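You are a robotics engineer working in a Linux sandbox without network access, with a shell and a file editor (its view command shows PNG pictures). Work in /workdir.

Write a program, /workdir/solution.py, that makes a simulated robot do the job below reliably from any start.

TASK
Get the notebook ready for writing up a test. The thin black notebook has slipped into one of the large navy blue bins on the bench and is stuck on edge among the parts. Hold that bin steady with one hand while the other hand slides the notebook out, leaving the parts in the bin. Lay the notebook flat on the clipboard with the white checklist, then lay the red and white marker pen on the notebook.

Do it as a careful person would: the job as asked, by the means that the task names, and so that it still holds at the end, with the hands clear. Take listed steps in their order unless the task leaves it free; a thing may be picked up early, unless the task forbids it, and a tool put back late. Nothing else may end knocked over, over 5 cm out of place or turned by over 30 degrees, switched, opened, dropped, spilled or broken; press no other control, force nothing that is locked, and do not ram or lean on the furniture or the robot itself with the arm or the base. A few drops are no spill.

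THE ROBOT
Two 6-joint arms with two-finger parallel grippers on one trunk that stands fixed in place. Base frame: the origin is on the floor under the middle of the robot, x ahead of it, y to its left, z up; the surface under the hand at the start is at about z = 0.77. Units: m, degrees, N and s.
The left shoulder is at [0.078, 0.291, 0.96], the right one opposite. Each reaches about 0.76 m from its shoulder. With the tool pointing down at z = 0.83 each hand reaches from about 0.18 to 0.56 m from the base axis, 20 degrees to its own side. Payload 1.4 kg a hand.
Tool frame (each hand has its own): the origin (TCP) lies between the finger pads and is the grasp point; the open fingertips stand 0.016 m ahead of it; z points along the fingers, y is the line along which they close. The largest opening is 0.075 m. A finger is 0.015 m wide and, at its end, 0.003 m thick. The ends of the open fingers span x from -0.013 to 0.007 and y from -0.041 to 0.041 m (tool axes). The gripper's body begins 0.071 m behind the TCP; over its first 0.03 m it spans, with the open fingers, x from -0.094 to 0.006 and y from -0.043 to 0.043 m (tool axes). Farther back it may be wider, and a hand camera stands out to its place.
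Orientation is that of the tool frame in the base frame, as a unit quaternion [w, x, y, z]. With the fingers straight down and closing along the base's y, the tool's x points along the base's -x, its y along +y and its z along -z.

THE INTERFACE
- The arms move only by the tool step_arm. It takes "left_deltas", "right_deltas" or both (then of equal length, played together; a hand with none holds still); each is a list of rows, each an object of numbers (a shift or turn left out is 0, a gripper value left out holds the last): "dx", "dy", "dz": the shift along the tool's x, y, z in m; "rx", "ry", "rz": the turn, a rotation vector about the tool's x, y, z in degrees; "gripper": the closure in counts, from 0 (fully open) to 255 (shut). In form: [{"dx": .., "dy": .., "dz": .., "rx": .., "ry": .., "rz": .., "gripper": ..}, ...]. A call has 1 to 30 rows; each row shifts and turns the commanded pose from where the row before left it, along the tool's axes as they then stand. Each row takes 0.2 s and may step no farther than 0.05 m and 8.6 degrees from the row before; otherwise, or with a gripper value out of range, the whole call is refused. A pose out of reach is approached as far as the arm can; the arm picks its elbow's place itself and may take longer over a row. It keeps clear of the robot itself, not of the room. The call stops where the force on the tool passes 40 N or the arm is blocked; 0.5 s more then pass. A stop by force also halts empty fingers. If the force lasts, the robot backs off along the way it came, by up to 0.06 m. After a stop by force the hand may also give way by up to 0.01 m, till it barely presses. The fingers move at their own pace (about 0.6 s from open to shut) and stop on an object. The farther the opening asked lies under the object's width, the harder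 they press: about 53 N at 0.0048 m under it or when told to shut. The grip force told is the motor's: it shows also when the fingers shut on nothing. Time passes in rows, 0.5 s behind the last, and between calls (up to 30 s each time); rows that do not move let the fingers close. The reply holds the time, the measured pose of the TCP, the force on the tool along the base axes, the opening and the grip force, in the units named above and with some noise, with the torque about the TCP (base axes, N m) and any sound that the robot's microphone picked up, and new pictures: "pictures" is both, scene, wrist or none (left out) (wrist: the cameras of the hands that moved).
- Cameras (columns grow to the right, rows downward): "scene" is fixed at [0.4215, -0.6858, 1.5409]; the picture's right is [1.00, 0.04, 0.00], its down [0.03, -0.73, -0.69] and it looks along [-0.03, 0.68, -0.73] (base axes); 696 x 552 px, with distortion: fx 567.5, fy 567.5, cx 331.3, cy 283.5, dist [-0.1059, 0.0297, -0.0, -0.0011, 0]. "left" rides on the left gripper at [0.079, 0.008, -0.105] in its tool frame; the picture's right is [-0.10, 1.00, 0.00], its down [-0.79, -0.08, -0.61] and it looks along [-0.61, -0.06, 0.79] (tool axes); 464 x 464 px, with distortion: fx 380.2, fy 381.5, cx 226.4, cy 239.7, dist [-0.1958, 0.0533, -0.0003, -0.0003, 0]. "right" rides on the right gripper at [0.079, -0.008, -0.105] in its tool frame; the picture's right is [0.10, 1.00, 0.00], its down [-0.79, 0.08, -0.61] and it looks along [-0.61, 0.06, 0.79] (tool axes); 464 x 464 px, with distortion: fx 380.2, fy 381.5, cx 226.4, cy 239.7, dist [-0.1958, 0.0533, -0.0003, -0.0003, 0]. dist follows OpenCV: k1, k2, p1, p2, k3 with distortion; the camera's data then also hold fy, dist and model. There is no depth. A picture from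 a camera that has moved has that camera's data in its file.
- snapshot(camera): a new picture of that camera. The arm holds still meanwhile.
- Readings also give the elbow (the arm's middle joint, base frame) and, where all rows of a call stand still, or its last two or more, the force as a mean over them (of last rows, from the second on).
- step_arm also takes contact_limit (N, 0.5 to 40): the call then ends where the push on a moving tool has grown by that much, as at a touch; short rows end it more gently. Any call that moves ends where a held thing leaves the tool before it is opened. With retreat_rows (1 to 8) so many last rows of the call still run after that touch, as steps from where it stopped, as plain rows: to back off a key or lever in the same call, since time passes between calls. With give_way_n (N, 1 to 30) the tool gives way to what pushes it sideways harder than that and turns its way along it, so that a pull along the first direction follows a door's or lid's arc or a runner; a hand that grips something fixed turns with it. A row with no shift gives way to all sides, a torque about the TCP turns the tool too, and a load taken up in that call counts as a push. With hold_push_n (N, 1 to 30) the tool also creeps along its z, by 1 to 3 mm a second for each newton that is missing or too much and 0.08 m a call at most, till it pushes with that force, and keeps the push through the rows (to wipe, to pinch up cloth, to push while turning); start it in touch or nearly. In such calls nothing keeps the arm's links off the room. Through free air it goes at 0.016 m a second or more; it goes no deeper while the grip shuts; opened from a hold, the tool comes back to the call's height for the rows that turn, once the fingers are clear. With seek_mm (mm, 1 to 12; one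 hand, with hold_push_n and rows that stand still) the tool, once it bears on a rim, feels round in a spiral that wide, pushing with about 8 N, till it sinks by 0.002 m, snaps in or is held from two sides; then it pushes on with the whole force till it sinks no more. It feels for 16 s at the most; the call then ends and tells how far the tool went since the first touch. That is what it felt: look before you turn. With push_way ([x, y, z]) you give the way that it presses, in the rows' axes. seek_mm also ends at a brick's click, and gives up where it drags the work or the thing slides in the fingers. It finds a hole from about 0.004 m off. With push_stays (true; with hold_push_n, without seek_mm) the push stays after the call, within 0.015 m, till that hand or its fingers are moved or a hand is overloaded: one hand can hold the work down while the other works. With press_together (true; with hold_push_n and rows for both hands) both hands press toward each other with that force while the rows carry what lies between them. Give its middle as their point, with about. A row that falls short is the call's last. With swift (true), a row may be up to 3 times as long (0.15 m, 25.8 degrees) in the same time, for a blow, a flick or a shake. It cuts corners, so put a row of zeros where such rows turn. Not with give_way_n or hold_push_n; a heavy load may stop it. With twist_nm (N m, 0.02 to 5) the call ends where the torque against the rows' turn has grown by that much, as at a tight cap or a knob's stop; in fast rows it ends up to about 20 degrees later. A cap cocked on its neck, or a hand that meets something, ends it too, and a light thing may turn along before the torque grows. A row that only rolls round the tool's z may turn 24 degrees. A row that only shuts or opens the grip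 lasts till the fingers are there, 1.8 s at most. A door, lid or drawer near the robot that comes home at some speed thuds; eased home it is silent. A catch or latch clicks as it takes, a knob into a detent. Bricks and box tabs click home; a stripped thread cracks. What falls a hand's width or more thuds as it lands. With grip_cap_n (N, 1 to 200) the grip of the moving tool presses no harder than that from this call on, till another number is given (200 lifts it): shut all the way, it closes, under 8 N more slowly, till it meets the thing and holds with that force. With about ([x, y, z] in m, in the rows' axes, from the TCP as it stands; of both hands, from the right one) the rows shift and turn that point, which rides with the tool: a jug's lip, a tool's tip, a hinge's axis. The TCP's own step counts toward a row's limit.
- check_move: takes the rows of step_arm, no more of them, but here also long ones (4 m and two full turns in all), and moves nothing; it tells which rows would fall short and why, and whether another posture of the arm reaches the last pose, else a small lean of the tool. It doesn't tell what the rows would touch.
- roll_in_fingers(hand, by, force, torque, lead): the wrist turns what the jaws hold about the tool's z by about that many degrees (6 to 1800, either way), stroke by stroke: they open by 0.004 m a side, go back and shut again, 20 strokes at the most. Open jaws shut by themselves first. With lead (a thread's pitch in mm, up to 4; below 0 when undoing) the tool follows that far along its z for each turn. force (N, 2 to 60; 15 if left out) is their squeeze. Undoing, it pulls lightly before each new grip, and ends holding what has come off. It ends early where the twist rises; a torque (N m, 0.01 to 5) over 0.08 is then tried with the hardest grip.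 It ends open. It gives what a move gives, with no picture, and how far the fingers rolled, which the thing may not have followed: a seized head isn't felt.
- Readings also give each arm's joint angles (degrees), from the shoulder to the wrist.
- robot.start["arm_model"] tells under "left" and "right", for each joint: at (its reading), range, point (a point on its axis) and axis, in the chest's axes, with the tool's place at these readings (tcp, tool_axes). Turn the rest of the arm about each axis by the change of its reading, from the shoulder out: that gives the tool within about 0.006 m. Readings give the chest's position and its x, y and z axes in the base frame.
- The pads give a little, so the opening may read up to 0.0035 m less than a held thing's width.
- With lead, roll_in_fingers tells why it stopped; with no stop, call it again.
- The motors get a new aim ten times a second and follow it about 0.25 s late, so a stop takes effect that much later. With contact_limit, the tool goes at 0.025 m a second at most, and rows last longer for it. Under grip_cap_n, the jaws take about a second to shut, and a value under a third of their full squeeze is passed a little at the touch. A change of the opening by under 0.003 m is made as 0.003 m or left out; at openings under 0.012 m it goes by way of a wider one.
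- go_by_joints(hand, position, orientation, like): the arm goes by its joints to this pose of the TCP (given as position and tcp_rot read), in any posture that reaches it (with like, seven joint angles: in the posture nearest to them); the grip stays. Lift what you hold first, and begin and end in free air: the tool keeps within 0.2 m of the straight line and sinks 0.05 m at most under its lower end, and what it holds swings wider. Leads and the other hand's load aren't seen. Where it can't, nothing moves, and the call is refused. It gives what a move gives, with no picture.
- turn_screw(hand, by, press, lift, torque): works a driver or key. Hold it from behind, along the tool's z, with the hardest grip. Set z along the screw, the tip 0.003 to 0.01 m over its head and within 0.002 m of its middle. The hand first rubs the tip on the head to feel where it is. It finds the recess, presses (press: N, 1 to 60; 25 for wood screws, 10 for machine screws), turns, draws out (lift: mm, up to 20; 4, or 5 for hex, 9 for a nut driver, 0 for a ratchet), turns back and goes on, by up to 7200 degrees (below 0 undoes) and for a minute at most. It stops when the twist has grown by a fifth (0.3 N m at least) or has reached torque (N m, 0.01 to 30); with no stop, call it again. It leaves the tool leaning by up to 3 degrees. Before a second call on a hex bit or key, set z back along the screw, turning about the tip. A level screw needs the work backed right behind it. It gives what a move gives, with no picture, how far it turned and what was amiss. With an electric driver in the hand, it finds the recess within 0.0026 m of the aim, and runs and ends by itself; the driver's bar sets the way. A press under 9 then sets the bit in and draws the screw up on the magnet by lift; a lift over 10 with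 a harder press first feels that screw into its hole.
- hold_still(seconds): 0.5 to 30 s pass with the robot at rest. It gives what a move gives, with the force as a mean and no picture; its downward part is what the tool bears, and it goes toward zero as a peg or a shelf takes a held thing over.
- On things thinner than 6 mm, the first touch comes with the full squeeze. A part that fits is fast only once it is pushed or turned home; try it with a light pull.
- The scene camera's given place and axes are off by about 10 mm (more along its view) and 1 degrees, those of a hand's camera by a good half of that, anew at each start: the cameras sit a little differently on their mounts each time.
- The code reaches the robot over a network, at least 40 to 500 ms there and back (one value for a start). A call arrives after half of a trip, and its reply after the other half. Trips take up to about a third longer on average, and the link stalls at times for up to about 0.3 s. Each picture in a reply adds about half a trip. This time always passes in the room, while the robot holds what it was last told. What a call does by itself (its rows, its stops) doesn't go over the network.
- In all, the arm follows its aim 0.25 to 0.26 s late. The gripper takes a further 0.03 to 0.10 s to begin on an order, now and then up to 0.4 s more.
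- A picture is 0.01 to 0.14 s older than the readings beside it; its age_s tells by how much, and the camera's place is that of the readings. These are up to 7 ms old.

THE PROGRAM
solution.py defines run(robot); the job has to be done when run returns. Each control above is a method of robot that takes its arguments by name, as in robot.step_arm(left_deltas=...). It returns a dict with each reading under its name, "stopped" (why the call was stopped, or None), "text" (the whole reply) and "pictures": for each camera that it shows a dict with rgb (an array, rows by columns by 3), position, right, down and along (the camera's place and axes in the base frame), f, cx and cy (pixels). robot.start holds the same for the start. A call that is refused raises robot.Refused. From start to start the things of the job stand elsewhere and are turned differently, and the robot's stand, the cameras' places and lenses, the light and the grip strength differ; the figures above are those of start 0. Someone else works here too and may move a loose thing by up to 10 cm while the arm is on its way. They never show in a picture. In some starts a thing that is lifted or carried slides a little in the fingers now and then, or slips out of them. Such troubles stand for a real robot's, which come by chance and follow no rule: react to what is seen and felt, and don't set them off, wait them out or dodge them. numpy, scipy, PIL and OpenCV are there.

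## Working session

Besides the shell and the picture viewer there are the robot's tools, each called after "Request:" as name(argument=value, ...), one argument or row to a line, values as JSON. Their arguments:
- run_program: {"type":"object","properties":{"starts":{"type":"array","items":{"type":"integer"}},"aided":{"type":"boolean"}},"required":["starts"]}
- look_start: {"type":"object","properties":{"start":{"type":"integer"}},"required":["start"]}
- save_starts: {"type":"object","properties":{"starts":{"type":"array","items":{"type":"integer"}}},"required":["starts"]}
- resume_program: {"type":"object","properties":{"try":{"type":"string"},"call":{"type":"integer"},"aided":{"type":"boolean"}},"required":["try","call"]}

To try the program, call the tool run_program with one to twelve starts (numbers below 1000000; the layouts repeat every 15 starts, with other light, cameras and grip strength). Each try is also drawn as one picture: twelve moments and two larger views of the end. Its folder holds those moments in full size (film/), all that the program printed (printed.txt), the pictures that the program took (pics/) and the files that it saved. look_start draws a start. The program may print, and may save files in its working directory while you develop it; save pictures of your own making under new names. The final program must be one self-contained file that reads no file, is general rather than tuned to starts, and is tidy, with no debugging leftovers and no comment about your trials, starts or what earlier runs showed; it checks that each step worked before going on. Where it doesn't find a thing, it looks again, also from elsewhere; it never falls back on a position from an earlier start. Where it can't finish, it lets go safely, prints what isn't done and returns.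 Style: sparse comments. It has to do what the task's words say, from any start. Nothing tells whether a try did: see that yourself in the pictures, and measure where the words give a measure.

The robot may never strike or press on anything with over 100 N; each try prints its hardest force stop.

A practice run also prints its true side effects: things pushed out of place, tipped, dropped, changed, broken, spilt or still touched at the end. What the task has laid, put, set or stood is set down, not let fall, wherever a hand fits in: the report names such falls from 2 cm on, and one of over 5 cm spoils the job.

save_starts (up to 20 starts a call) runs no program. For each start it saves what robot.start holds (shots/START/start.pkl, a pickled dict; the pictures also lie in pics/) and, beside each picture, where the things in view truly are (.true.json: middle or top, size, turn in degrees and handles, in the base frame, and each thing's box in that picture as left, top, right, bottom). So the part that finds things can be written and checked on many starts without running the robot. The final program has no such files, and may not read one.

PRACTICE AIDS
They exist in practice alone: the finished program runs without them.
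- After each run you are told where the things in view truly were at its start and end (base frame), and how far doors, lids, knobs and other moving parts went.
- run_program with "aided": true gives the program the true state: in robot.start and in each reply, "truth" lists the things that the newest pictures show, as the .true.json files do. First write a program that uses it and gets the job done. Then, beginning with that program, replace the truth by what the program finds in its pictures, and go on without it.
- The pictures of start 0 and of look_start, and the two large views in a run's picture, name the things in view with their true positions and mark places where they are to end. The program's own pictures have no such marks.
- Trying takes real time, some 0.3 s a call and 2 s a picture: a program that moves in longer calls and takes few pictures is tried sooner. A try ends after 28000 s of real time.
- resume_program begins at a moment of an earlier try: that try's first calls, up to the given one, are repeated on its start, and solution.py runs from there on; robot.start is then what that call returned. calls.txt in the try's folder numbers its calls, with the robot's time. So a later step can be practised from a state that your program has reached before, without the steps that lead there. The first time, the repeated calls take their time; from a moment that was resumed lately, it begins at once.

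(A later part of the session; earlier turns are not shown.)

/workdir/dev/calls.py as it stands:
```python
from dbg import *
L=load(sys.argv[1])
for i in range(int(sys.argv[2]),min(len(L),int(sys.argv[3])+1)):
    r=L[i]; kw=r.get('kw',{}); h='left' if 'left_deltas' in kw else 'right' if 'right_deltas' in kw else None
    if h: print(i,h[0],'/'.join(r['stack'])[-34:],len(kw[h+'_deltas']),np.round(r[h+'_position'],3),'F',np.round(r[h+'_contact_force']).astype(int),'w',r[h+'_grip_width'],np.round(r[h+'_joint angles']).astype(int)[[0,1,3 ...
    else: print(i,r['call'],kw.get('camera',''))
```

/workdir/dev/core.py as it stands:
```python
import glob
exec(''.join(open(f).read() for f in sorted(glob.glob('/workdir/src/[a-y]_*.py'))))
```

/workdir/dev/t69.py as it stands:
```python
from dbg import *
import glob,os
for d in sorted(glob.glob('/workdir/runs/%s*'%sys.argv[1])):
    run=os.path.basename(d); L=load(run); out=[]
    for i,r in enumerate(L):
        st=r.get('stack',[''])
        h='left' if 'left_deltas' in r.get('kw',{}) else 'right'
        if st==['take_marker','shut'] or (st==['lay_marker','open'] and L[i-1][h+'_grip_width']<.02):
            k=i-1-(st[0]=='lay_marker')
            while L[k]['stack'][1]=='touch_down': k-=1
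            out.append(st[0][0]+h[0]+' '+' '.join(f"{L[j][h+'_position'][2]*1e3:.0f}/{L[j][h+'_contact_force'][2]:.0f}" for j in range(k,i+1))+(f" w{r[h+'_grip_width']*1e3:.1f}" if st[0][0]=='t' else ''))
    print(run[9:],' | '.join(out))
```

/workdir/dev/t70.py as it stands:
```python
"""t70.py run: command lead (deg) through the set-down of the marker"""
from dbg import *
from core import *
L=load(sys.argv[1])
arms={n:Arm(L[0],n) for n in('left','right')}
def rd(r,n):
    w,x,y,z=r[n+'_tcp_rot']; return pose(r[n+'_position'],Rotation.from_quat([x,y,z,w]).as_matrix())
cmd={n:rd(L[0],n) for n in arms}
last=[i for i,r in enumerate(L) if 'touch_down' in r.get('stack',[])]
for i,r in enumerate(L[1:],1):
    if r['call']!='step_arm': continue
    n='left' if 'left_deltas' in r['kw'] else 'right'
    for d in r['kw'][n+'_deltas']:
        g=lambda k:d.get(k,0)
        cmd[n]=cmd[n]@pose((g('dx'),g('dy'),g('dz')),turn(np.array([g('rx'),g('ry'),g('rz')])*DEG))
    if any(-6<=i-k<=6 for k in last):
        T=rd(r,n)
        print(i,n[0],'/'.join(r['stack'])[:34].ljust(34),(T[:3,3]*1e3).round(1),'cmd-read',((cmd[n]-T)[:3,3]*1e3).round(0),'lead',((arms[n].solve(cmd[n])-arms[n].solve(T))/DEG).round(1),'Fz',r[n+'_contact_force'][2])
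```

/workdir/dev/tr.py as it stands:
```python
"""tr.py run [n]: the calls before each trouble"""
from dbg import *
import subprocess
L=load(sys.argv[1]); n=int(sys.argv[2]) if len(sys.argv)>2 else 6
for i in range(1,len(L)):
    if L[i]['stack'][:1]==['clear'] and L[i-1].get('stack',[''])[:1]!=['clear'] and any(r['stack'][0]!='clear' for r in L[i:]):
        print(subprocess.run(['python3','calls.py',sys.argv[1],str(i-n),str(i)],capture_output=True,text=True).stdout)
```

Request:
run_program(
  starts=[99,100,103,89,7,98],
)

```text
start 99: the program ran to its end; ended at 360 s after 187 calls; force stops 0; side effects: none; picture: runs/028_start99/film.png
truly, at the start (base frame, m): large navy bin middle [0.714, 0.065, 0.82], turned -116.0 degrees; notebook middle [0.687, 0.088, 0.836], turned -98.0 degrees; clipboard middle [0.355, -0.168, 0.779], turned -26.0 degrees; marker pen middle [0.512, 0.152, 0.779], turned -74.0 degrees; small motor middle [0.502, -0.232, 0.811], turned -116.0 degrees; nylon bush middle [0.56, -0.111, 0.811], turned -116.0 degrees; small solenoid middle [0.433, -0.377, 0.811], turned -116.0 degrees; small solenoid middle [0.552, -0.255, 0.811], turned -116.0 degrees; small solenoid middle [0.595, -0.038, 0.811], turned -116.0 degrees; small motor middle [0.6, -0.155, 0.811], turned -116.0 degrees; large navy bin middle [0.553, -0.273, 0.82], turned -116.0 degrees; nylon bush middle [0.489, -0.387, 0.811], turned -116.0 degrees; large navy bin middle [0.606, -0.16, 0.82], turned -116.0 degrees; large navy bin middle [0.499, -0.386, 0.82], turned -116.0 degrees; small motor middle [0.654, 0.084, 0.811], turned -116.0 degrees; nylon bush middle [0.598, -0.287, 0.811], turned -116.0 degrees
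truly, at the end (base frame, m): large navy bin middle [0.715, 0.065, 0.82], turned -115.0 degrees; notebook middle [0.358, -0.169, 0.78], turned -73.0 degrees; clipboard middle [0.355, -0.168, 0.779], turned -25.0 degrees; marker pen middle [0.358, -0.168, 0.796], turned -163.0 degrees; wooden strip middle [0.23, -0.48, 0.775], turned -115.0 degrees; small solenoid middle [0.433, -0.377, 0.811], turned -116.0 degrees; nylon bush middle [0.489, -0.387, 0.811], turned -116.0 degrees; large navy bin middle [0.499, -0.386, 0.82], turned -116.0 degrees; small motor middle [0.537, -0.415, 0.811], turned -116.0 degrees; small motor middle [0.502, -0.232, 0.811], turned -116.0 degrees; small solenoid middle [0.552, -0.255, 0.811], turned -116.0 degrees; large navy bin middle [0.553, -0.273, 0.82], turned -116.0 degrees; small sky blue bin middle [0.634, -0.496, 1.074], turned -116.0 degrees; nylon bush middle [0.598, -0.287, 0.811], turned -116.0 degrees
truly, parts that move: top workshop drawer slides from 0 (shut) to 400 (open) mm: 0 at the start, 0 to 0 on the way, 0 at the end
Done.
calls 188 time 360.0

start 100: the program ran to its end; ended at 395 s after 231 calls; force stops 0; side effects: none; picture: runs/028_start100/film.png
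truly, at the start (base frame, m): large navy bin middle [0.714, 0.065, 0.82], turned -116.0 degrees; notebook middle [0.687, 0.088, 0.836], turned -98.0 degrees; clipboard middle [0.355, -0.168, 0.779], turned -26.0 degrees; marker pen middle [0.497, 0.198, 0.779], turned -87.0 degrees; small motor middle [0.502, -0.233, 0.811], turned -116.0 degrees; nylon bush middle [0.56, -0.111, 0.811], turned -116.0 degrees; small solenoid middle [0.433, -0.377, 0.811], turned -116.0 degrees; small solenoid middle [0.552, -0.255, 0.811], turned -116.0 degrees; small solenoid middle [0.595, -0.038, 0.811], turned -116.0 degrees; small motor middle [0.6, -0.155, 0.811], turned -116.0 degrees; large navy bin middle [0.552, -0.273, 0.82], turned -116.0 degrees; small motor middle [0.654, 0.084, 0.811], turned -116.0 degrees; nylon bush middle [0.489, -0.387, 0.811], turned -116.0 degrees; large navy bin middle [0.606, -0.161, 0.82], turned -116.0 degrees
truly, at the end (base frame, m): large navy bin middle [0.715, 0.065, 0.82], turned -115.0 degrees; notebook middle [0.335, -0.169, 0.78], turned -50.0 degrees; clipboard middle [0.355, -0.168, 0.779], turned -26.0 degrees; marker pen middle [0.331, -0.175, 0.796], turned -140.0 degrees; wooden strip middle [0.23, -0.48, 0.775], turned -116.0 degrees; small solenoid middle [0.433, -0.377, 0.811], turned -116.0 degrees; nylon bush middle [0.489, -0.387, 0.811], turned -116.0 degrees; large navy bin middle [0.498, -0.386, 0.82], turned -116.0 degrees; small motor middle [0.537, -0.415, 0.811], turned -116.0 degrees; small motor middle [0.502, -0.233, 0.811], turned -116.0 degrees; small sky blue bin middle [0.634, -0.496, 1.074], turned -116.0 degrees; small solenoid middle [0.552, -0.255, 0.811], turned -116.0 degrees; large navy bin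 middle [0.552, -0.273, 0.82], turned -116.0 degrees; nylon bush middle [0.598, -0.287, 0.811], turned -116.0 degrees
truly, parts that move: top workshop drawer slides from 0 (shut) to 400 (open) mm: 0 at the start, 0 to 0 on the way, 0 at the end
in hand [ 42. -59.]
in hand [ 44. -58.]
Trouble: the notebook has slid in the fingers
Done.
calls 232 time 395.2

start 103: the program ran to its end; ended at 284 s after 166 calls; force stops 0; side effects: none; picture: runs/028_start103/film.png
truly, at the start (base frame, m): large navy bin middle [0.714, 0.065, 0.82], turned -116.0 degrees; notebook middle [0.687, 0.088, 0.836], turned -98.0 degrees; clipboard middle [0.355, -0.168, 0.779], turned -26.0 degrees; marker pen middle [0.426, 0.098, 0.779], turned 28.0 degrees; small motor middle [0.502, -0.232, 0.811], turned -116.0 degrees; nylon bush middle [0.56, -0.111, 0.811], turned -116.0 degrees; small solenoid middle [0.433, -0.377, 0.811], turned -116.0 degrees; small solenoid middle [0.552, -0.255, 0.811], turned -116.0 degrees; small solenoid middle [0.595, -0.038, 0.811], turned -116.0 degrees; small motor middle [0.6, -0.155, 0.811], turned -116.0 degrees; large navy bin middle [0.553, -0.273, 0.82], turned -116.0 degrees; nylon bush middle [0.489, -0.387, 0.811], turned -116.0 degrees; large navy bin middle [0.606, -0.16, 0.82], turned -116.0 degrees; large navy bin middle [0.499, -0.386, 0.82], turned -116.0 degrees; nylon bush middle [0.598, -0.287, 0.811], turned -116.0 degrees; wooden strip middle [0.23, -0.48, 0.775], turned -115.0 degrees
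truly, at the end (base frame, m): large navy bin middle [0.714, 0.063, 0.82], turned -116.0 degrees; notebook middle [0.359, -0.165, 0.78], turned -66.0 degrees; clipboard middle [0.355, -0.168, 0.779], turned -25.0 degrees; marker pen middle [0.363, -0.168, 0.796], turned 24.0 degrees; wooden strip middle [0.23, -0.48, 0.775], turned -115.0 degrees; small solenoid middle [0.433, -0.377, 0.811], turned -116.0 degrees; nylon bush middle [0.489, -0.387, 0.811], turned -116.0 degrees; large navy bin middle [0.499, -0.386, 0.82], turned -116.0 degrees; small motor middle [0.537, -0.415, 0.811], turned -116.0 degrees; small motor middle [0.502, -0.232, 0.811], turned -116.0 degrees; small solenoid middle [0.552, -0.255, 0.811], turned -116.0 degrees; large navy bin middle [0.553, -0.273, 0.82], turned -116.0 degrees; small sky blue bin middle [0.634, -0.496, 1.074], turned -116.0 degrees; nylon bush middle [0.598, -0.287, 0.811], turned -116.0 degrees
truly, parts that move: top workshop drawer slides from 0 (shut) to 400 (open) mm: 0 at the start, 0 to 0 on the way, 0 at the end
Done.
calls 167 time 283.5

start 89: the program ran to its end; ended at 299 s after 166 calls; force stops 0; side effects: none; picture: runs/028_start89/film.png
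truly, at the start (base frame, m): large navy bin middle [0.714, 0.065, 0.82], turned -116.0 degrees; notebook middle [0.687, 0.088, 0.836], turned -98.0 degrees; clipboard middle [0.355, -0.168, 0.779], turned -26.0 degrees; marker pen middle [0.442, 0.056, 0.779], turned -174.0 degrees; small motor middle [0.502, -0.232, 0.811], turned -116.0 degrees; nylon bush middle [0.56, -0.111, 0.811], turned -116.0 degrees; small solenoid middle [0.595, -0.038, 0.811], turned -116.0 degrees; small solenoid middle [0.552, -0.255, 0.811], turned -116.0 degrees; small solenoid middle [0.433, -0.377, 0.811], turned -116.0 degrees; small motor middle [0.6, -0.155, 0.811], turned -116.0 degrees; large navy bin middle [0.553, -0.273, 0.82], turned -116.0 degrees; large navy bin middle [0.606, -0.16, 0.82], turned -116.0 degrees; small motor middle [0.654, 0.084, 0.811], turned -116.0 degrees; nylon bush middle [0.645, -0.062, 0.811], turned -116.0 degrees; nylon bush middle [0.489, -0.387, 0.811], turned -116.0 degrees
truly, at the end (base frame, m): large navy bin middle [0.715, 0.065, 0.82], turned -115.0 degrees; notebook middle [0.359, -0.163, 0.78], turned -60.0 degrees; clipboard middle [0.355, -0.168, 0.779], turned -25.0 degrees; marker pen middle [0.352, -0.17, 0.796], turned -150.0 degrees; wooden strip middle [0.23, -0.48, 0.775], turned -115.0 degrees; small solenoid middle [0.433, -0.377, 0.811], turned -116.0 degrees; nylon bush middle [0.489, -0.387, 0.811], turned -116.0 degrees; large navy bin middle [0.499, -0.386, 0.82], turned -116.0 degrees; small motor middle [0.537, -0.415, 0.811], turned -116.0 degrees; small motor middle [0.502, -0.232, 0.811], turned -116.0 degrees; small solenoid middle [0.552, -0.255, 0.811], turned -116.0 degrees; large navy bin middle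 [0.553, -0.273, 0.82], turned -116.0 degrees; small sky blue bin middle [0.634, -0.496, 1.074], turned -116.0 degrees; nylon bush middle [0.598, -0.287, 0.811], turned -116.0 degrees
truly, parts that move: top workshop drawer slides from 0 (shut) to 400 (open) mm: 0 at the start, 0 to 0 on the way, 0 at the end
Done.
calls 167 time 299.0

start 7: the program ran to its end; ended at 296 s after 165 calls; force stops 0; side effects: none; picture: runs/028_start7/film.png
truly, at the start (base frame, m): large navy bin middle [0.714, 0.065, 0.82], turned -116.0 degrees; notebook middle [0.687, 0.088, 0.836], turned -98.0 degrees; clipboard middle [0.355, -0.168, 0.779], turned -26.0 degrees; marker pen middle [0.463, 0.183, 0.779], turned -108.0 degrees; small solenoid middle [0.433, -0.377, 0.811], turned -116.0 degrees; small motor middle [0.502, -0.232, 0.811], turned -116.0 degrees; nylon bush middle [0.489, -0.387, 0.811], turned -116.0 degrees; large navy bin middle [0.499, -0.386, 0.82], turned -116.0 degrees; small solenoid middle [0.552, -0.255, 0.811], turned -116.0 degrees; large navy bin middle [0.553, -0.273, 0.82], turned -116.0 degrees; small motor middle [0.537, -0.415, 0.811], turned -116.0 degrees; nylon bush middle [0.598, -0.287, 0.811], turned -116.0 degrees; nylon bush middle [0.56, -0.111, 0.811], turned -116.0 degrees; small motor middle [0.6, -0.155, 0.811], turned -116.0 degrees; large navy bin middle [0.606, -0.16, 0.82], turned -116.0 degrees; wooden strip middle [0.23, -0.48, 0.775], turned -115.0 degrees
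truly, at the end (base frame, m): large navy bin middle [0.713, 0.064, 0.82], turned -115.0 degrees; notebook middle [0.353, -0.16, 0.78], turned -65.0 degrees; clipboard middle [0.355, -0.168, 0.779], turned -26.0 degrees; marker pen middle [0.354, -0.16, 0.796], turned -170.0 degrees; wooden strip middle [0.23, -0.48, 0.775], turned -115.0 degrees; small solenoid middle [0.433, -0.377, 0.811], turned -116.0 degrees; nylon bush middle [0.489, -0.387, 0.811], turned -116.0 degrees; large navy bin middle [0.499, -0.386, 0.82], turned -116.0 degrees; small motor middle [0.537, -0.415, 0.811], turned -116.0 degrees; small motor middle [0.502, -0.232, 0.811], turned -116.0 degrees; small solenoid middle [0.552, -0.255, 0.811], turned -116.0 degrees; large navy bin middle [0.553, -0.273, 0.82], turned -116.0 degrees; small sky blue bin middle [0.634, -0.496, 1.074], turned -116.0 degrees; nylon bush middle [0.598, -0.287, 0.811], turned -116.0 degrees
truly, parts that move: top workshop drawer slides from 0 (shut) to 400 (open) mm: 0 at the start, 0 to 0 on the way, 0 at the end
in hand [ 44. -58.]
in hand [ 44. -60.]
Done.
calls 166 time 296.1

start 98: the program ran to its end; ended at 270 s after 164 calls; force stops 0; side effects: none; picture: runs/028_start98/film.png
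truly, at the start (base frame, m): large navy bin middle [0.714, 0.065, 0.82], turned -116.0 degrees; notebook middle [0.687, 0.088, 0.836], turned -98.0 degrees; clipboard middle [0.355, -0.168, 0.779], turned -26.0 degrees; marker pen middle [0.403, 0.056, 0.779], turned 5.0 degrees; small motor middle [0.502, -0.233, 0.811], turned -116.0 degrees; nylon bush middle [0.56, -0.111, 0.811], turned -116.0 degrees; small solenoid middle [0.595, -0.038, 0.811], turned -116.0 degrees; small solenoid middle [0.552, -0.255, 0.811], turned -116.0 degrees; small motor middle [0.6, -0.155, 0.811], turned -116.0 degrees; small solenoid middle [0.433, -0.377, 0.811], turned -116.0 degrees; small motor middle [0.654, 0.084, 0.811], turned -116.0 degrees; large navy bin middle [0.552, -0.273, 0.82], turned -116.0 degrees; large navy bin middle [0.606, -0.161, 0.82], turned -116.0 degrees; nylon bush middle [0.645, -0.062, 0.811], turned -116.0 degrees; nylon bush middle [0.489, -0.387, 0.811], turned -116.0 degrees
truly, at the end (base frame, m): large navy bin middle [0.714, 0.063, 0.82], turned -115.0 degrees; notebook middle [0.355, -0.175, 0.78], turned -60.0 degrees; clipboard middle [0.355, -0.168, 0.779], turned -26.0 degrees; marker pen middle [0.356, -0.18, 0.796], turned 30.0 degrees; wooden strip middle [0.23, -0.48, 0.775], turned -116.0 degrees; small solenoid middle [0.433, -0.377, 0.811], turned -116.0 degrees; nylon bush middle [0.489, -0.387, 0.811], turned -116.0 degrees; large navy bin middle [0.498, -0.386, 0.82], turned -116.0 degrees; small motor middle [0.537, -0.415, 0.811], turned -116.0 degrees; small motor middle [0.502, -0.233, 0.811], turned -116.0 degrees; small solenoid middle [0.552, -0.255, 0.811], turned -116.0 degrees; large navy bin middle [0.552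, -0.273, 0.82], turned -116.0 degrees; small sky blue bin middle [0.634, -0.496, 1.074], turned -116.0 degrees; nylon bush middle [0.598, -0.287, 0.811], turned -116.0 degrees
truly, parts that move: top workshop drawer slides from 0 (shut) to 400 (open) mm: 0 at the start, 0 to 0 on the way, 0 at the end
Done.
calls 165 time 269.5
```

```bash
cd /workdir/dev; python3 t69.py 028; python3 t70.py 028_start103; cat ../runs/027_start100/printed.txt; cat ../runs/028_start100/printed.txt; python3 tr.py 028_start100 8
```

```text
100 tl 792/-3 791/2 791/0 788/3 788/3 788/4 788/6 788/0 789/-0 w15.9 | ll 814/2 814/3 813/3 813/3 811/3 810/4 807/4 806/6 808/-1 809/0 | tr 807/2 804/4 804/4 804/6 804/-1 805/-0 w15.9 | lr 810/2 808/2 806/3 805/4 805/6 806/-0 808/0
103 tr 798/-0 795/3 795/4 794/4 794/5 796/-0 795/-0 w15.9 | lr 815/2 812/3 809/3 808/5 809/-1 809/-1
7 tl 793/2 790/2 786/3 786/0 786/-0 w16.1 | ll 815/3 811/1 810/3 810/4 810/4 810/5 811/-0 812/-0
89 tr 790/1 789/1 786/3 786/2 786/4 785/6 787/-1 787/-1 w16.0 | lr 807/2 803/1 801/1 801/4 800/7 801/-2 801/-2
98 tr 793/2 792/1 789/3 788/3 788/4 788/6 789/0 789/1 w16.0 | lr 808/1 805/2 803/2 802/3 802/7 803/-2 803/0
99 tl 794/0 793/3 793/4 792/5 794/-2 793/-1 w16.0 | ll 820/1 816/2 815/2 815/2 815/4 814/4 814/5 816/1 816/1
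129 r take_marker/slide/follow           [398.   97.1 844.1] cmd-read [ 1.  1. -4.] lead [-0.1  0.8 -0.5 -0.1 -0.2 -0.1] Fz 0.3
130 r take_marker/slide/follow           [416.1 105.1 828.2] cmd-read [-1. -1. -5.] lead [-0.   1.1 -1.2  1.1 -0.1 -0.2] Fz -0.6
131 r take_marker/slide/follow           [419.9 107.5 814. ] cmd-read [ 1. -0. -5.] lead [-0.1  0.9 -0.6  0.1 -0.1 -0.3] Fz 0.6
132 r take_marker/slide/follow           [423.6 107.9 798.1] cmd-read [ 2.  1. -3.] lead [-0.1  0.7 -0.6 -0.2 -0.2 -0.1] Fz 0.8
133 r take_marker/settle/follow          [426.8 111.5 801.7] cmd-read [ 1. -0. -2.] lead [-0.1  0.4 -0.4  0.1 -0.1  0.2] Fz 0.7
134 r take_marker/settle/follow          [423.8 108.2 798. ] cmd-read [-1. -1. -3.] lead [-0.1  0.3 -0.2  0.4 -0.   0.4] Fz -0.3
135 r take_marker/touch_down/follow      [423.2 107.2 794.9] cmd-read [-1. -1. -7.] lead [-0.1  0.7  0.1 -0.2 -0.   0.3] Fz 3.4
136 r take_marker/touch_down/follow      [423.1 107.3 794.7] cmd-read [-1. -1. -9.] lead [-0.1  0.9  0.4 -0.7 -0.   0.3] Fz 4.5
137 r take_marker/touch_down/follow      [423.  107.7 794.5] cmd-read [ -1.  -2. -12.] lead [-0.1  1.1  0.5 -1.  -0.1  0.2] Fz 4.1
138 r take_marker/touch_down/follow      [423.3 107.4 794.2] cmd-read [ -1.  -2. -15.] lead [-0.1  1.2  1.  -1.6 -0.   0.3] Fz 5.2
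139 r take_marker/touch_down             [423.5 107.  795.7] cmd-read [-0.  0.  1.] lead [ 0.1  0.2 -0.6  0.6  0.1  0.2] Fz -0.4
140 r take_marker/shut                   [423.3 107.3 795.4] cmd-read [0. 0. 1.] lead [ 0.1  0.1 -0.5  0.5  0.2  0. ] Fz -0.3
141 r take_marker/slide/follow           [416.7 102.7 810.3] cmd-read [-0.  2. 10.] lead [ 0.2 -1.2  0.   0.3  0.2  0.5] Fz -2.1
142 r take_marker/slide/follow           [413.  102.8 840.5] cmd-read [-1.  2.  7.] lead [ 0.2 -0.7 -0.3  0.5  0.2  0.5] Fz -0.7
143 r lay_marker/carry/follow            [424.1  52.2 838.8] cmd-read [2. 1. 7.] lead [-0.2 -1.1  0.4 -0.5 -0.3  0.2] Fz -1.0
144 r lay_marker/carry/follow            [424.6  -2.7 840.1] cmd-read [2. 0. 6.] lead [-0.2 -1.   0.4 -0.5 -0.3 -0.1] Fz -0.8
145 r lay_marker/carry/follow            [413.9 -58.3 838.1] cmd-read [2. 1. 6.] lead [-0.1 -0.8 -0.1  0.1 -0.1 -0.1] Fz -0.6
147 r lay_marker/carry/follow            [ 360.  -161.1  837.9] cmd-read [1. 0. 3.] lead [-0.1 -0.6  0.  -0.1 -0.2 -0.2] Fz -1.5
148 r lay_marker/look/picture            [ 360.  -161.5  837.7] cmd-read [1. 1. 3.] lead [-0.  -0.7  0.1 -0.2 -0.1 -0.1] Fz -0.8
150 r lay_marker/carry/follow            [ 359.6 -161.7  838. ] cmd-read [2. 0. 3.] lead [-0.2 -0.5 -0.1 -0.  -0.2  0.2] Fz -2.1
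151 r lay_marker/slide/follow            [ 360.1 -161.9  826.9] cmd-read [-1. -1. -4.] lead [-0.1  0.6  0.1 -0.2 -0.3  0. ] Fz 2.4
152 r lay_marker/slide/follow            [ 359.4 -162.1  814.6] cmd-read [-1. -1. -3.] lead [-0.2  0.7 -0.1  0.1 -0.3 -0.3] Fz 1.7
153 r lay_marker/touch_down/follow       [ 359.4 -162.   811.6] cmd-read [-1. -1. -3.] lead [-0.2  0.6  0.1 -0.1 -0.4 -0.3] Fz 2.6
154 r lay_marker/touch_down/follow       [ 359.9 -162.1  809.1] cmd-read [-2. -1. -4.] lead [-0.2  0.6  0.2 -0.3 -0.4 -0.3] Fz 2.6
155 r lay_marker/touch_down/follow       [ 359.9 -162.2  808.4] cmd-read [-2. -1. -6.] lead [-0.1  1.   0.4 -0.8 -0.4 -0.2] Fz 5.2
156 r lay_marker/touch_down              [ 359.9 -161.9  808.9] cmd-read [-0. -0.  2.] lead [-0.1 -0.3 -0.1  0.4 -0.  -0. ] Fz -0.6
157 r lay_marker/open                    [ 360.1 -162.1  809. ] cmd-read [-0. -0.  1.] lead [-0.  -0.2 -0.2  0.5 -0.   0. ] Fz -0.8
158 r lay_marker/slide/follow            [ 359.8 -162.7  840.3] cmd-read [3. 1. 5.] lead [ 0.  -0.5 -0.6  0.4 -0.   0. ] Fz -3.8
159 r lay_marker/slide/follow            [ 360.5 -162.2  868.5] cmd-read [2. 1. 6.] lead [ 0.  -0.6 -0.6  0.5 -0.  -0. ] Fz -3.2
160 r lay_marker/open                    [ 360.6 -162.   869. ] cmd-read [2. 1. 5.] lead [-0.  -0.6 -0.5  0.4 -0.   0.1] Fz -2.2
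161 r view_board/peer/travel/follow      [ 303.5 -129.4  996.5] cmd-read [1. 1. 4.] lead [-0.  -0.  -0.9  0.7 -0.1  0.2] Fz -2.7
162 r view_board/peer/look/picture       [ 303.6 -129.3  996.6] cmd-read [1. 0. 4.] lead [-0.  -0.1 -0.9  0.6 -0.1  0.2] Fz -2.0
in hand [ 45. -55.]
in hand [ 45. -55.]
Trouble: the left hand is held up
Done.
calls 179 time 303.5
in hand [ 42. -59.]
in hand [ 44. -58.]
Trouble: the notebook has slid in the fingers
Done.
calls 232 time 395.2
99 r _dlay/lay_book/look/picture 5 [ 0.33  -0.233  0.884] F [ 0 -2  0] w 0.0125 [-20  11 143  10  27  21] 
100 snapshot right
101 r _dlay/lay_book/slide/follow 2 [ 0.331 -0.233  0.872] F [-1 -2  2] w 0.0125 [-20  14 144   6  27  21] 
102 r _dlay/lay_book/slide/follow 2 [ 0.329 -0.232  0.857] F [0 0 1] w 0.0125 [-20  17 145   1  27  22] 
103 r _dlay/lay_book/slide/follow 2 [ 0.33  -0.232  0.844] F [0 0 3] w 0.0125 [-20  20 145  -2  27  22] 
104 l book/view_board/peer/travel/follow 1 [ 0.284 -0.052  0.992] F [-1  4 -2] w 0.0745 [57 33 58 77 89  0] 
105 l _book/view_board/peer/look/picture 5 [ 0.284 -0.052  0.993] F [ 2 -1  0] w 0.0745 [57 33 58 77 89  0] 
106 snapshot left
107 l clear/withdraw/open 2 [ 0.284 -0.052  0.993] F [ 1 -1  0] w 0.0745 [57 33 58 77 89  0] 
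```

View /workdir/runs/028_start100/film.png

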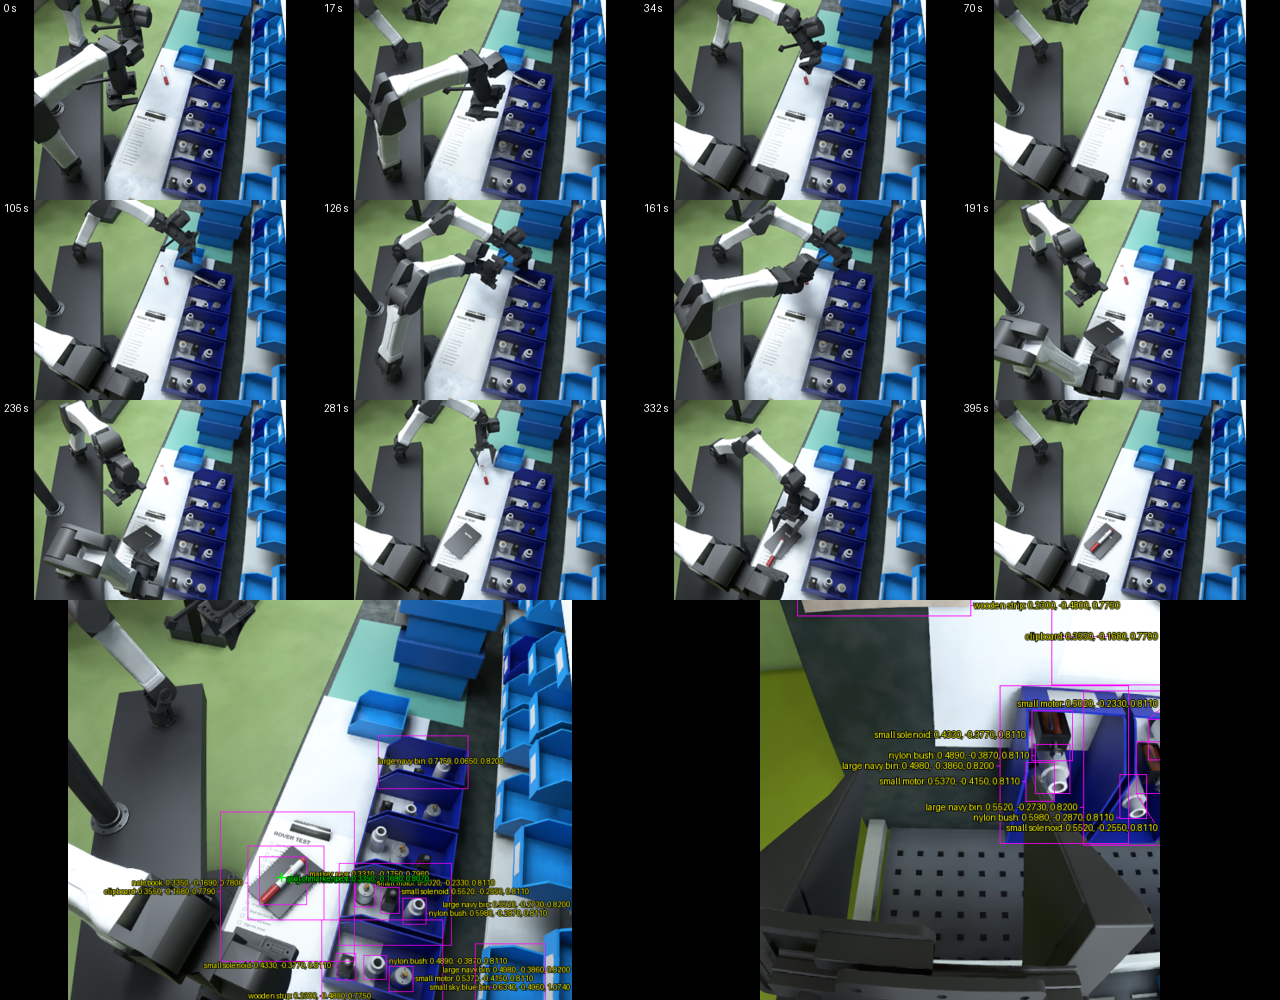

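```bash
cd /workdir/dev; python3 calls.py 028_start100 158 205 | cut -c1-120; cat mix.py | head -20
```

```text
158 l take_marker/settle/follow 1 [0.5   0.203 0.792] F [ 1  1 -3] w 0.0505 [-4 52 84 46 58 90] 
159 l take_marker/touch_down/follow 1 [0.502 0.204 0.791] F [-5 -1  2] w 0.0505 [-4 52 84 45 58 91] 
160 l take_marker/touch_down/follow 1 [0.502 0.203 0.791] F [-1  1  0] w 0.0505 [-4 53 84 45 58 91] 
161 l take_marker/touch_down/follow 1 [0.502 0.203 0.788] F [-3  0  3] w 0.0505 [-4 53 84 45 58 91] 
162 l take_marker/touch_down/follow 1 [0.502 0.203 0.788] F [-3  0  3] w 0.0505 [-4 53 84 45 58 91] 
163 l take_marker/touch_down/follow 1 [0.502 0.203 0.788] F [-5  1  4] w 0.0505 [-4 53 84 45 58 91] 
164 l take_marker/touch_down/follow 1 [0.502 0.203 0.788] F [-4  0  6] w 0.0505 [-4 53 84 45 58 91] 
165 l take_marker/touch_down 1 [0.501 0.204 0.788] F [-6 -1  0] w 0.0505 [-4 53 84 45 58 91] 
166 l take_marker/shut 3 [0.503 0.204 0.789] F [3 1 0] w 0.0159 [-4 53 84 45 58 90] 
167 l take_marker/slide/follow 2 [0.499 0.212 0.806] F [ 5  0 -3] w 0.0159 [-5 51 83 49 58 89] 
168 l take_marker/slide/follow 2 [0.5   0.223 0.828] F [ 0 -1 -2] w 0.0159 [-6 49 82 53 58 88] 
169 l lay_marker/carry/follow 9 [0.5   0.125 0.834] F [-3  0  1] w 0.0159 [ 7 52 74 56 59 92] 
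170 l lay_marker/carry/follow 10 [0.476 0.018 0.835] F [1 1 0] w 0.0159 [20 56 65 58 59 96] 
171 l lay_marker/carry/follow 10 [ 0.422 -0.081  0.833] F [-11   8  -1] w 0.0157 [ 33  61  56  60  59 100] 
172 l lay_marker/carry/follow 10 [ 0.342 -0.17   0.832] F [-2  2  0] w 0.0157 [ 46  66  48  62  59 104] 
173 l lay_marker/look/picture 5 [ 0.342 -0.17   0.832] F [-4  4  0] w 0.0157 [ 46  66  48  62  59 104] 
174 snapshot left
175 l lay_marker/carry/follow 1 [ 0.34  -0.163  0.826] F [ 2 -2 -2] w 0.0157 [ 46  65  50  62  59 104] 
176 l lay_marker/slide/follow 3 [ 0.345 -0.164  0.814] F [-4  3  2] w 0.0157 [ 46  66  50  60  59 104] 
177 l lay_marker/touch_down/follow 1 [ 0.345 -0.164  0.814] F [ 0 -2  3] w 0.0157 [ 46  66  51  59  59 103] 
178 l lay_marker/touch_down/follow 1 [ 0.345 -0.164  0.813] F [-4  3  3] w 0.0157 [ 46  66  51  59  59 103] 
179 l lay_marker/touch_down/follow 1 [ 0.345 -0.165  0.813] F [-2  1  3] w 0.0157 [ 46  67  51  58  59 103] 
180 l lay_marker/touch_down/follow 1 [ 0.345 -0.166  0.811] F [-4  4  3] w 0.0157 [ 46  67  51  58  59 103] 
181 l lay_marker/touch_down/follow 1 [ 0.346 -0.166  0.81 ] F [1 0 4] w 0.0157 [ 45  67  51  57  58 103] 
182 l lay_marker/touch_down/follow 1 [ 0.346 -0.167  0.807] F [-4  2  4] w 0.0157 [ 46  67  51  57  58 103] 
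183 l lay_marker/touch_down/follow 1 [ 0.346 -0.168  0.806] F [-4  5  6] w 0.0157 [ 46  67  51  56  58 103] 
184 l lay_marker/touch_down 1 [ 0.345 -0.166  0.808] F [ 2 -2 -1] w 0.0157 [ 45  67  51  57  58 103] 
185 l lay_marker/open 4 [ 0.346 -0.168  0.809] F [-4  3  0] w 0.0319 [ 45  67  50  58  58 103] 
186 l lay_marker/slide/follow 4 [ 0.346 -0.168  0.836] F [ 7 -6 -2] w 0.0319 [ 45  65  49  61  58 103] 
187 l lay_marker/slide/follow 4 [ 0.346 -0.167  0.868] F [ 0  0 -2] w 0.0319 [ 45  64  44  68  58 103] 
188 l lay_marker/open 2 [ 0.347 -0.167  0.871] F [ 4 -3  0] w 0.0748 [ 45  64  43  69  58 103] 
189 l view_board/peer/park/travel/follow 23 [0.252 0.41  1.01 ] F [3 0 3] w 0.0748 [-30 -16 110  69  90   0] 
190 r view_board/peer/travel/follow 10 [ 0.304 -0.14   0.99 ] F [-6 -2 -2] w 0.0751 [28 13 88 82 92 52] 
191 r view_board/peer/look/picture 5 [ 0.304 -0.139  0.99 ] F [-4 -1 -2] w 0.0751 [28 13 88 82 92 52] 
192 snapshot right
193 r take_marker/travel/follow 12 [ 0.286 -0.251  0.882] F [4 2 1] w 0.0751 [ 20   6 122  55  91 -36] 
194 r take_marker/look/picture 5 [ 0.286 -0.251  0.882] F [ 2  2 -1] w 0.0751 [ 20   6 122  55  91 -36] 
195 snapshot right
196 r take_marker/open 2 [ 0.286 -0.251  0.882] F [1 1 0] w 0.0499 [ 20   6 122  56  91 -36] 
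197 r take_marker/slide/follow 4 [ 0.295 -0.238  0.858] F [-2 -2  1] w 0.0499 [ 21  12 121  51  91 -34] 
198 r take_marker/slide/follow 4 [ 0.307 -0.225  0.838] F [-4 -3  0] w 0.0499 [ 23  18 119  47  91 -32] 
199 r take_marker/slide/follow 2 [ 0.307 -0.225  0.828] F [0 0 1] w 0.0499 [ 23  19 120  45  91 -32] 
200 r take_marker/slide/follow 2 [ 0.306 -0.225  0.817] F [-1  0  2] w 0.0499 [ 23  20 121  43  91 -32] 
201 r take_marker/slide/follow 2 [ 0.306 -0.224  0.807] F [1 0 2] w 0.0499 [ 23  22 122  40  91 -32] 
202 r take_marker/touch_down/follow 1 [ 0.307 -0.224  0.804] F [0 0 4] w 0.0499 [ 23  22 122  40  91 -32] 
203 r take_marker/touch_down/follow 1 [ 0.307 -0.224  0.804] F [1 0 4] w 0.0499 [ 23  22 122  40  91 -32] 
204 r take_marker/touch_down/follow 1 [ 0.307 -0.224  0.804] F [-1 -1  6] w 0.0499 [ 23  22 122  40  91 -32] 
205 r take_marker/touch_down 1 [ 0.306 -0.224  0.804] F [-2 -1 -1] w 0.0499 [ 23  22 122  40  91 -32] 
"""mix.py cols scale run:idx,idx run:idx ..."""
from dbg import *
ims=[]
for a in sys.argv[3:]:
    run,idx=a.split(':'); L=load(run); K={k['i']:k for k in pickle.load(open(f'/workdir/runs/{run}/looks.pkl','rb'))}
    for i in map(int,idx.split(',')):
        if i in K:
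            k=K[i]; v=M.View(L[i]['pictures'][k['hand']]); v.T=k['T']; v.free=k['free'].astype(np.float32)
            ims.append(overlay(v,[M.Thing(M.BOOK_SHAPE if b else M.BIN_SHAPE,T,None) for b,T in k['things']],f"{run[4:]} {i}{k['hand'][0]} {k['sure']}"))
        else:
            for c,p in L[i]['pictures'].items(): ims.append(cv2.resize(overlay(M.View(p),[],f'{run[4:]} {i}{c[0]}'),(464,464*p['rgb'].shape[0]//p['rgb'].shape[1])))
sheet(ims,cols=int(sys.argv[1]),scale=float(sys.argv[2]))
```

```bash
cd /workdir/dev; python3 calls.py 028_start100 140 158 | cut -c1-120; python3 mix.py 3 1 028_start100:174,192,195; cp ../v/a.png ../v/b.png
```

```text
140 l view_board/peer/park/travel/follow 18 [0.251 0.412 1.01 ] F [4 2 4] w 0.0745 [-30 -16 111  69  90   0] 
141 r view_board/peer/travel/follow 10 [ 0.307 -0.14   0.987] F [-6 -4 -3] w 0.0751 [27 14 88 82 92 52] 
142 r view_board/peer/look/picture 5 [ 0.307 -0.141  0.987] F [-3 -2 -2] w 0.0751 [27 14 88 82 92 52] 
143 snapshot right
144 r ke_marker/scene/park/travel/follow 10 [ 0.252 -0.41   1.011] F [ 3 -1  2] w 0.0751 [-30 -15 110  70  90   0] 
145 snapshot scene
146 l ake_marker/scan/peer/travel/follow 10 [0.453 0.236 0.954] F [-10   2  -4] w 0.0745 [ 10  38  59  81  87 -14] 
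147 l take_marker/scan/peer/look/picture 5 [0.453 0.236 0.954] F [-6  1 -1] w 0.0745 [ 10  38  59  81  87 -14] 
148 snapshot left
149 l take_marker/travel/follow 18 [0.504 0.208 0.869] F [4 1 1] w 0.0745 [-4 45 78 60 59 90] 
150 l take_marker/look/picture 5 [0.504 0.208 0.869] F [1 0 1] w 0.0745 [-4 45 78 60 59 89] 
151 snapshot left
152 l take_marker/open 2 [0.503 0.208 0.866] F [1 0 1] w 0.0505 [-4 46 78 60 59 90] 
153 l take_marker/slide/follow 4 [0.502 0.213 0.847] F [-3 -2  1] w 0.0505 [-5 47 80 56 59 89] 
154 l take_marker/slide/follow 4 [0.499 0.219 0.819] F [2 0 2] w 0.0505 [-6 50 82 52 58 88] 
155 l take_marker/slide/follow 2 [0.5   0.213 0.806] F [1 1 1] w 0.0505 [-5 50 84 48 58 90] 
156 l take_marker/slide/follow 2 [0.499 0.203 0.792] F [2 0 0] w 0.0505 [-4 52 84 46 58 90] 
157 l take_marker/settle/follow 1 [0.5   0.204 0.792] F [-2 -1  0] w 0.0505 [-4 52 84 46 58 90] 
158 l take_marker/settle/follow 1 [0.5   0.203 0.792] F [ 1  1 -3] w 0.0505 [-4 52 84 46 58 90] 
```

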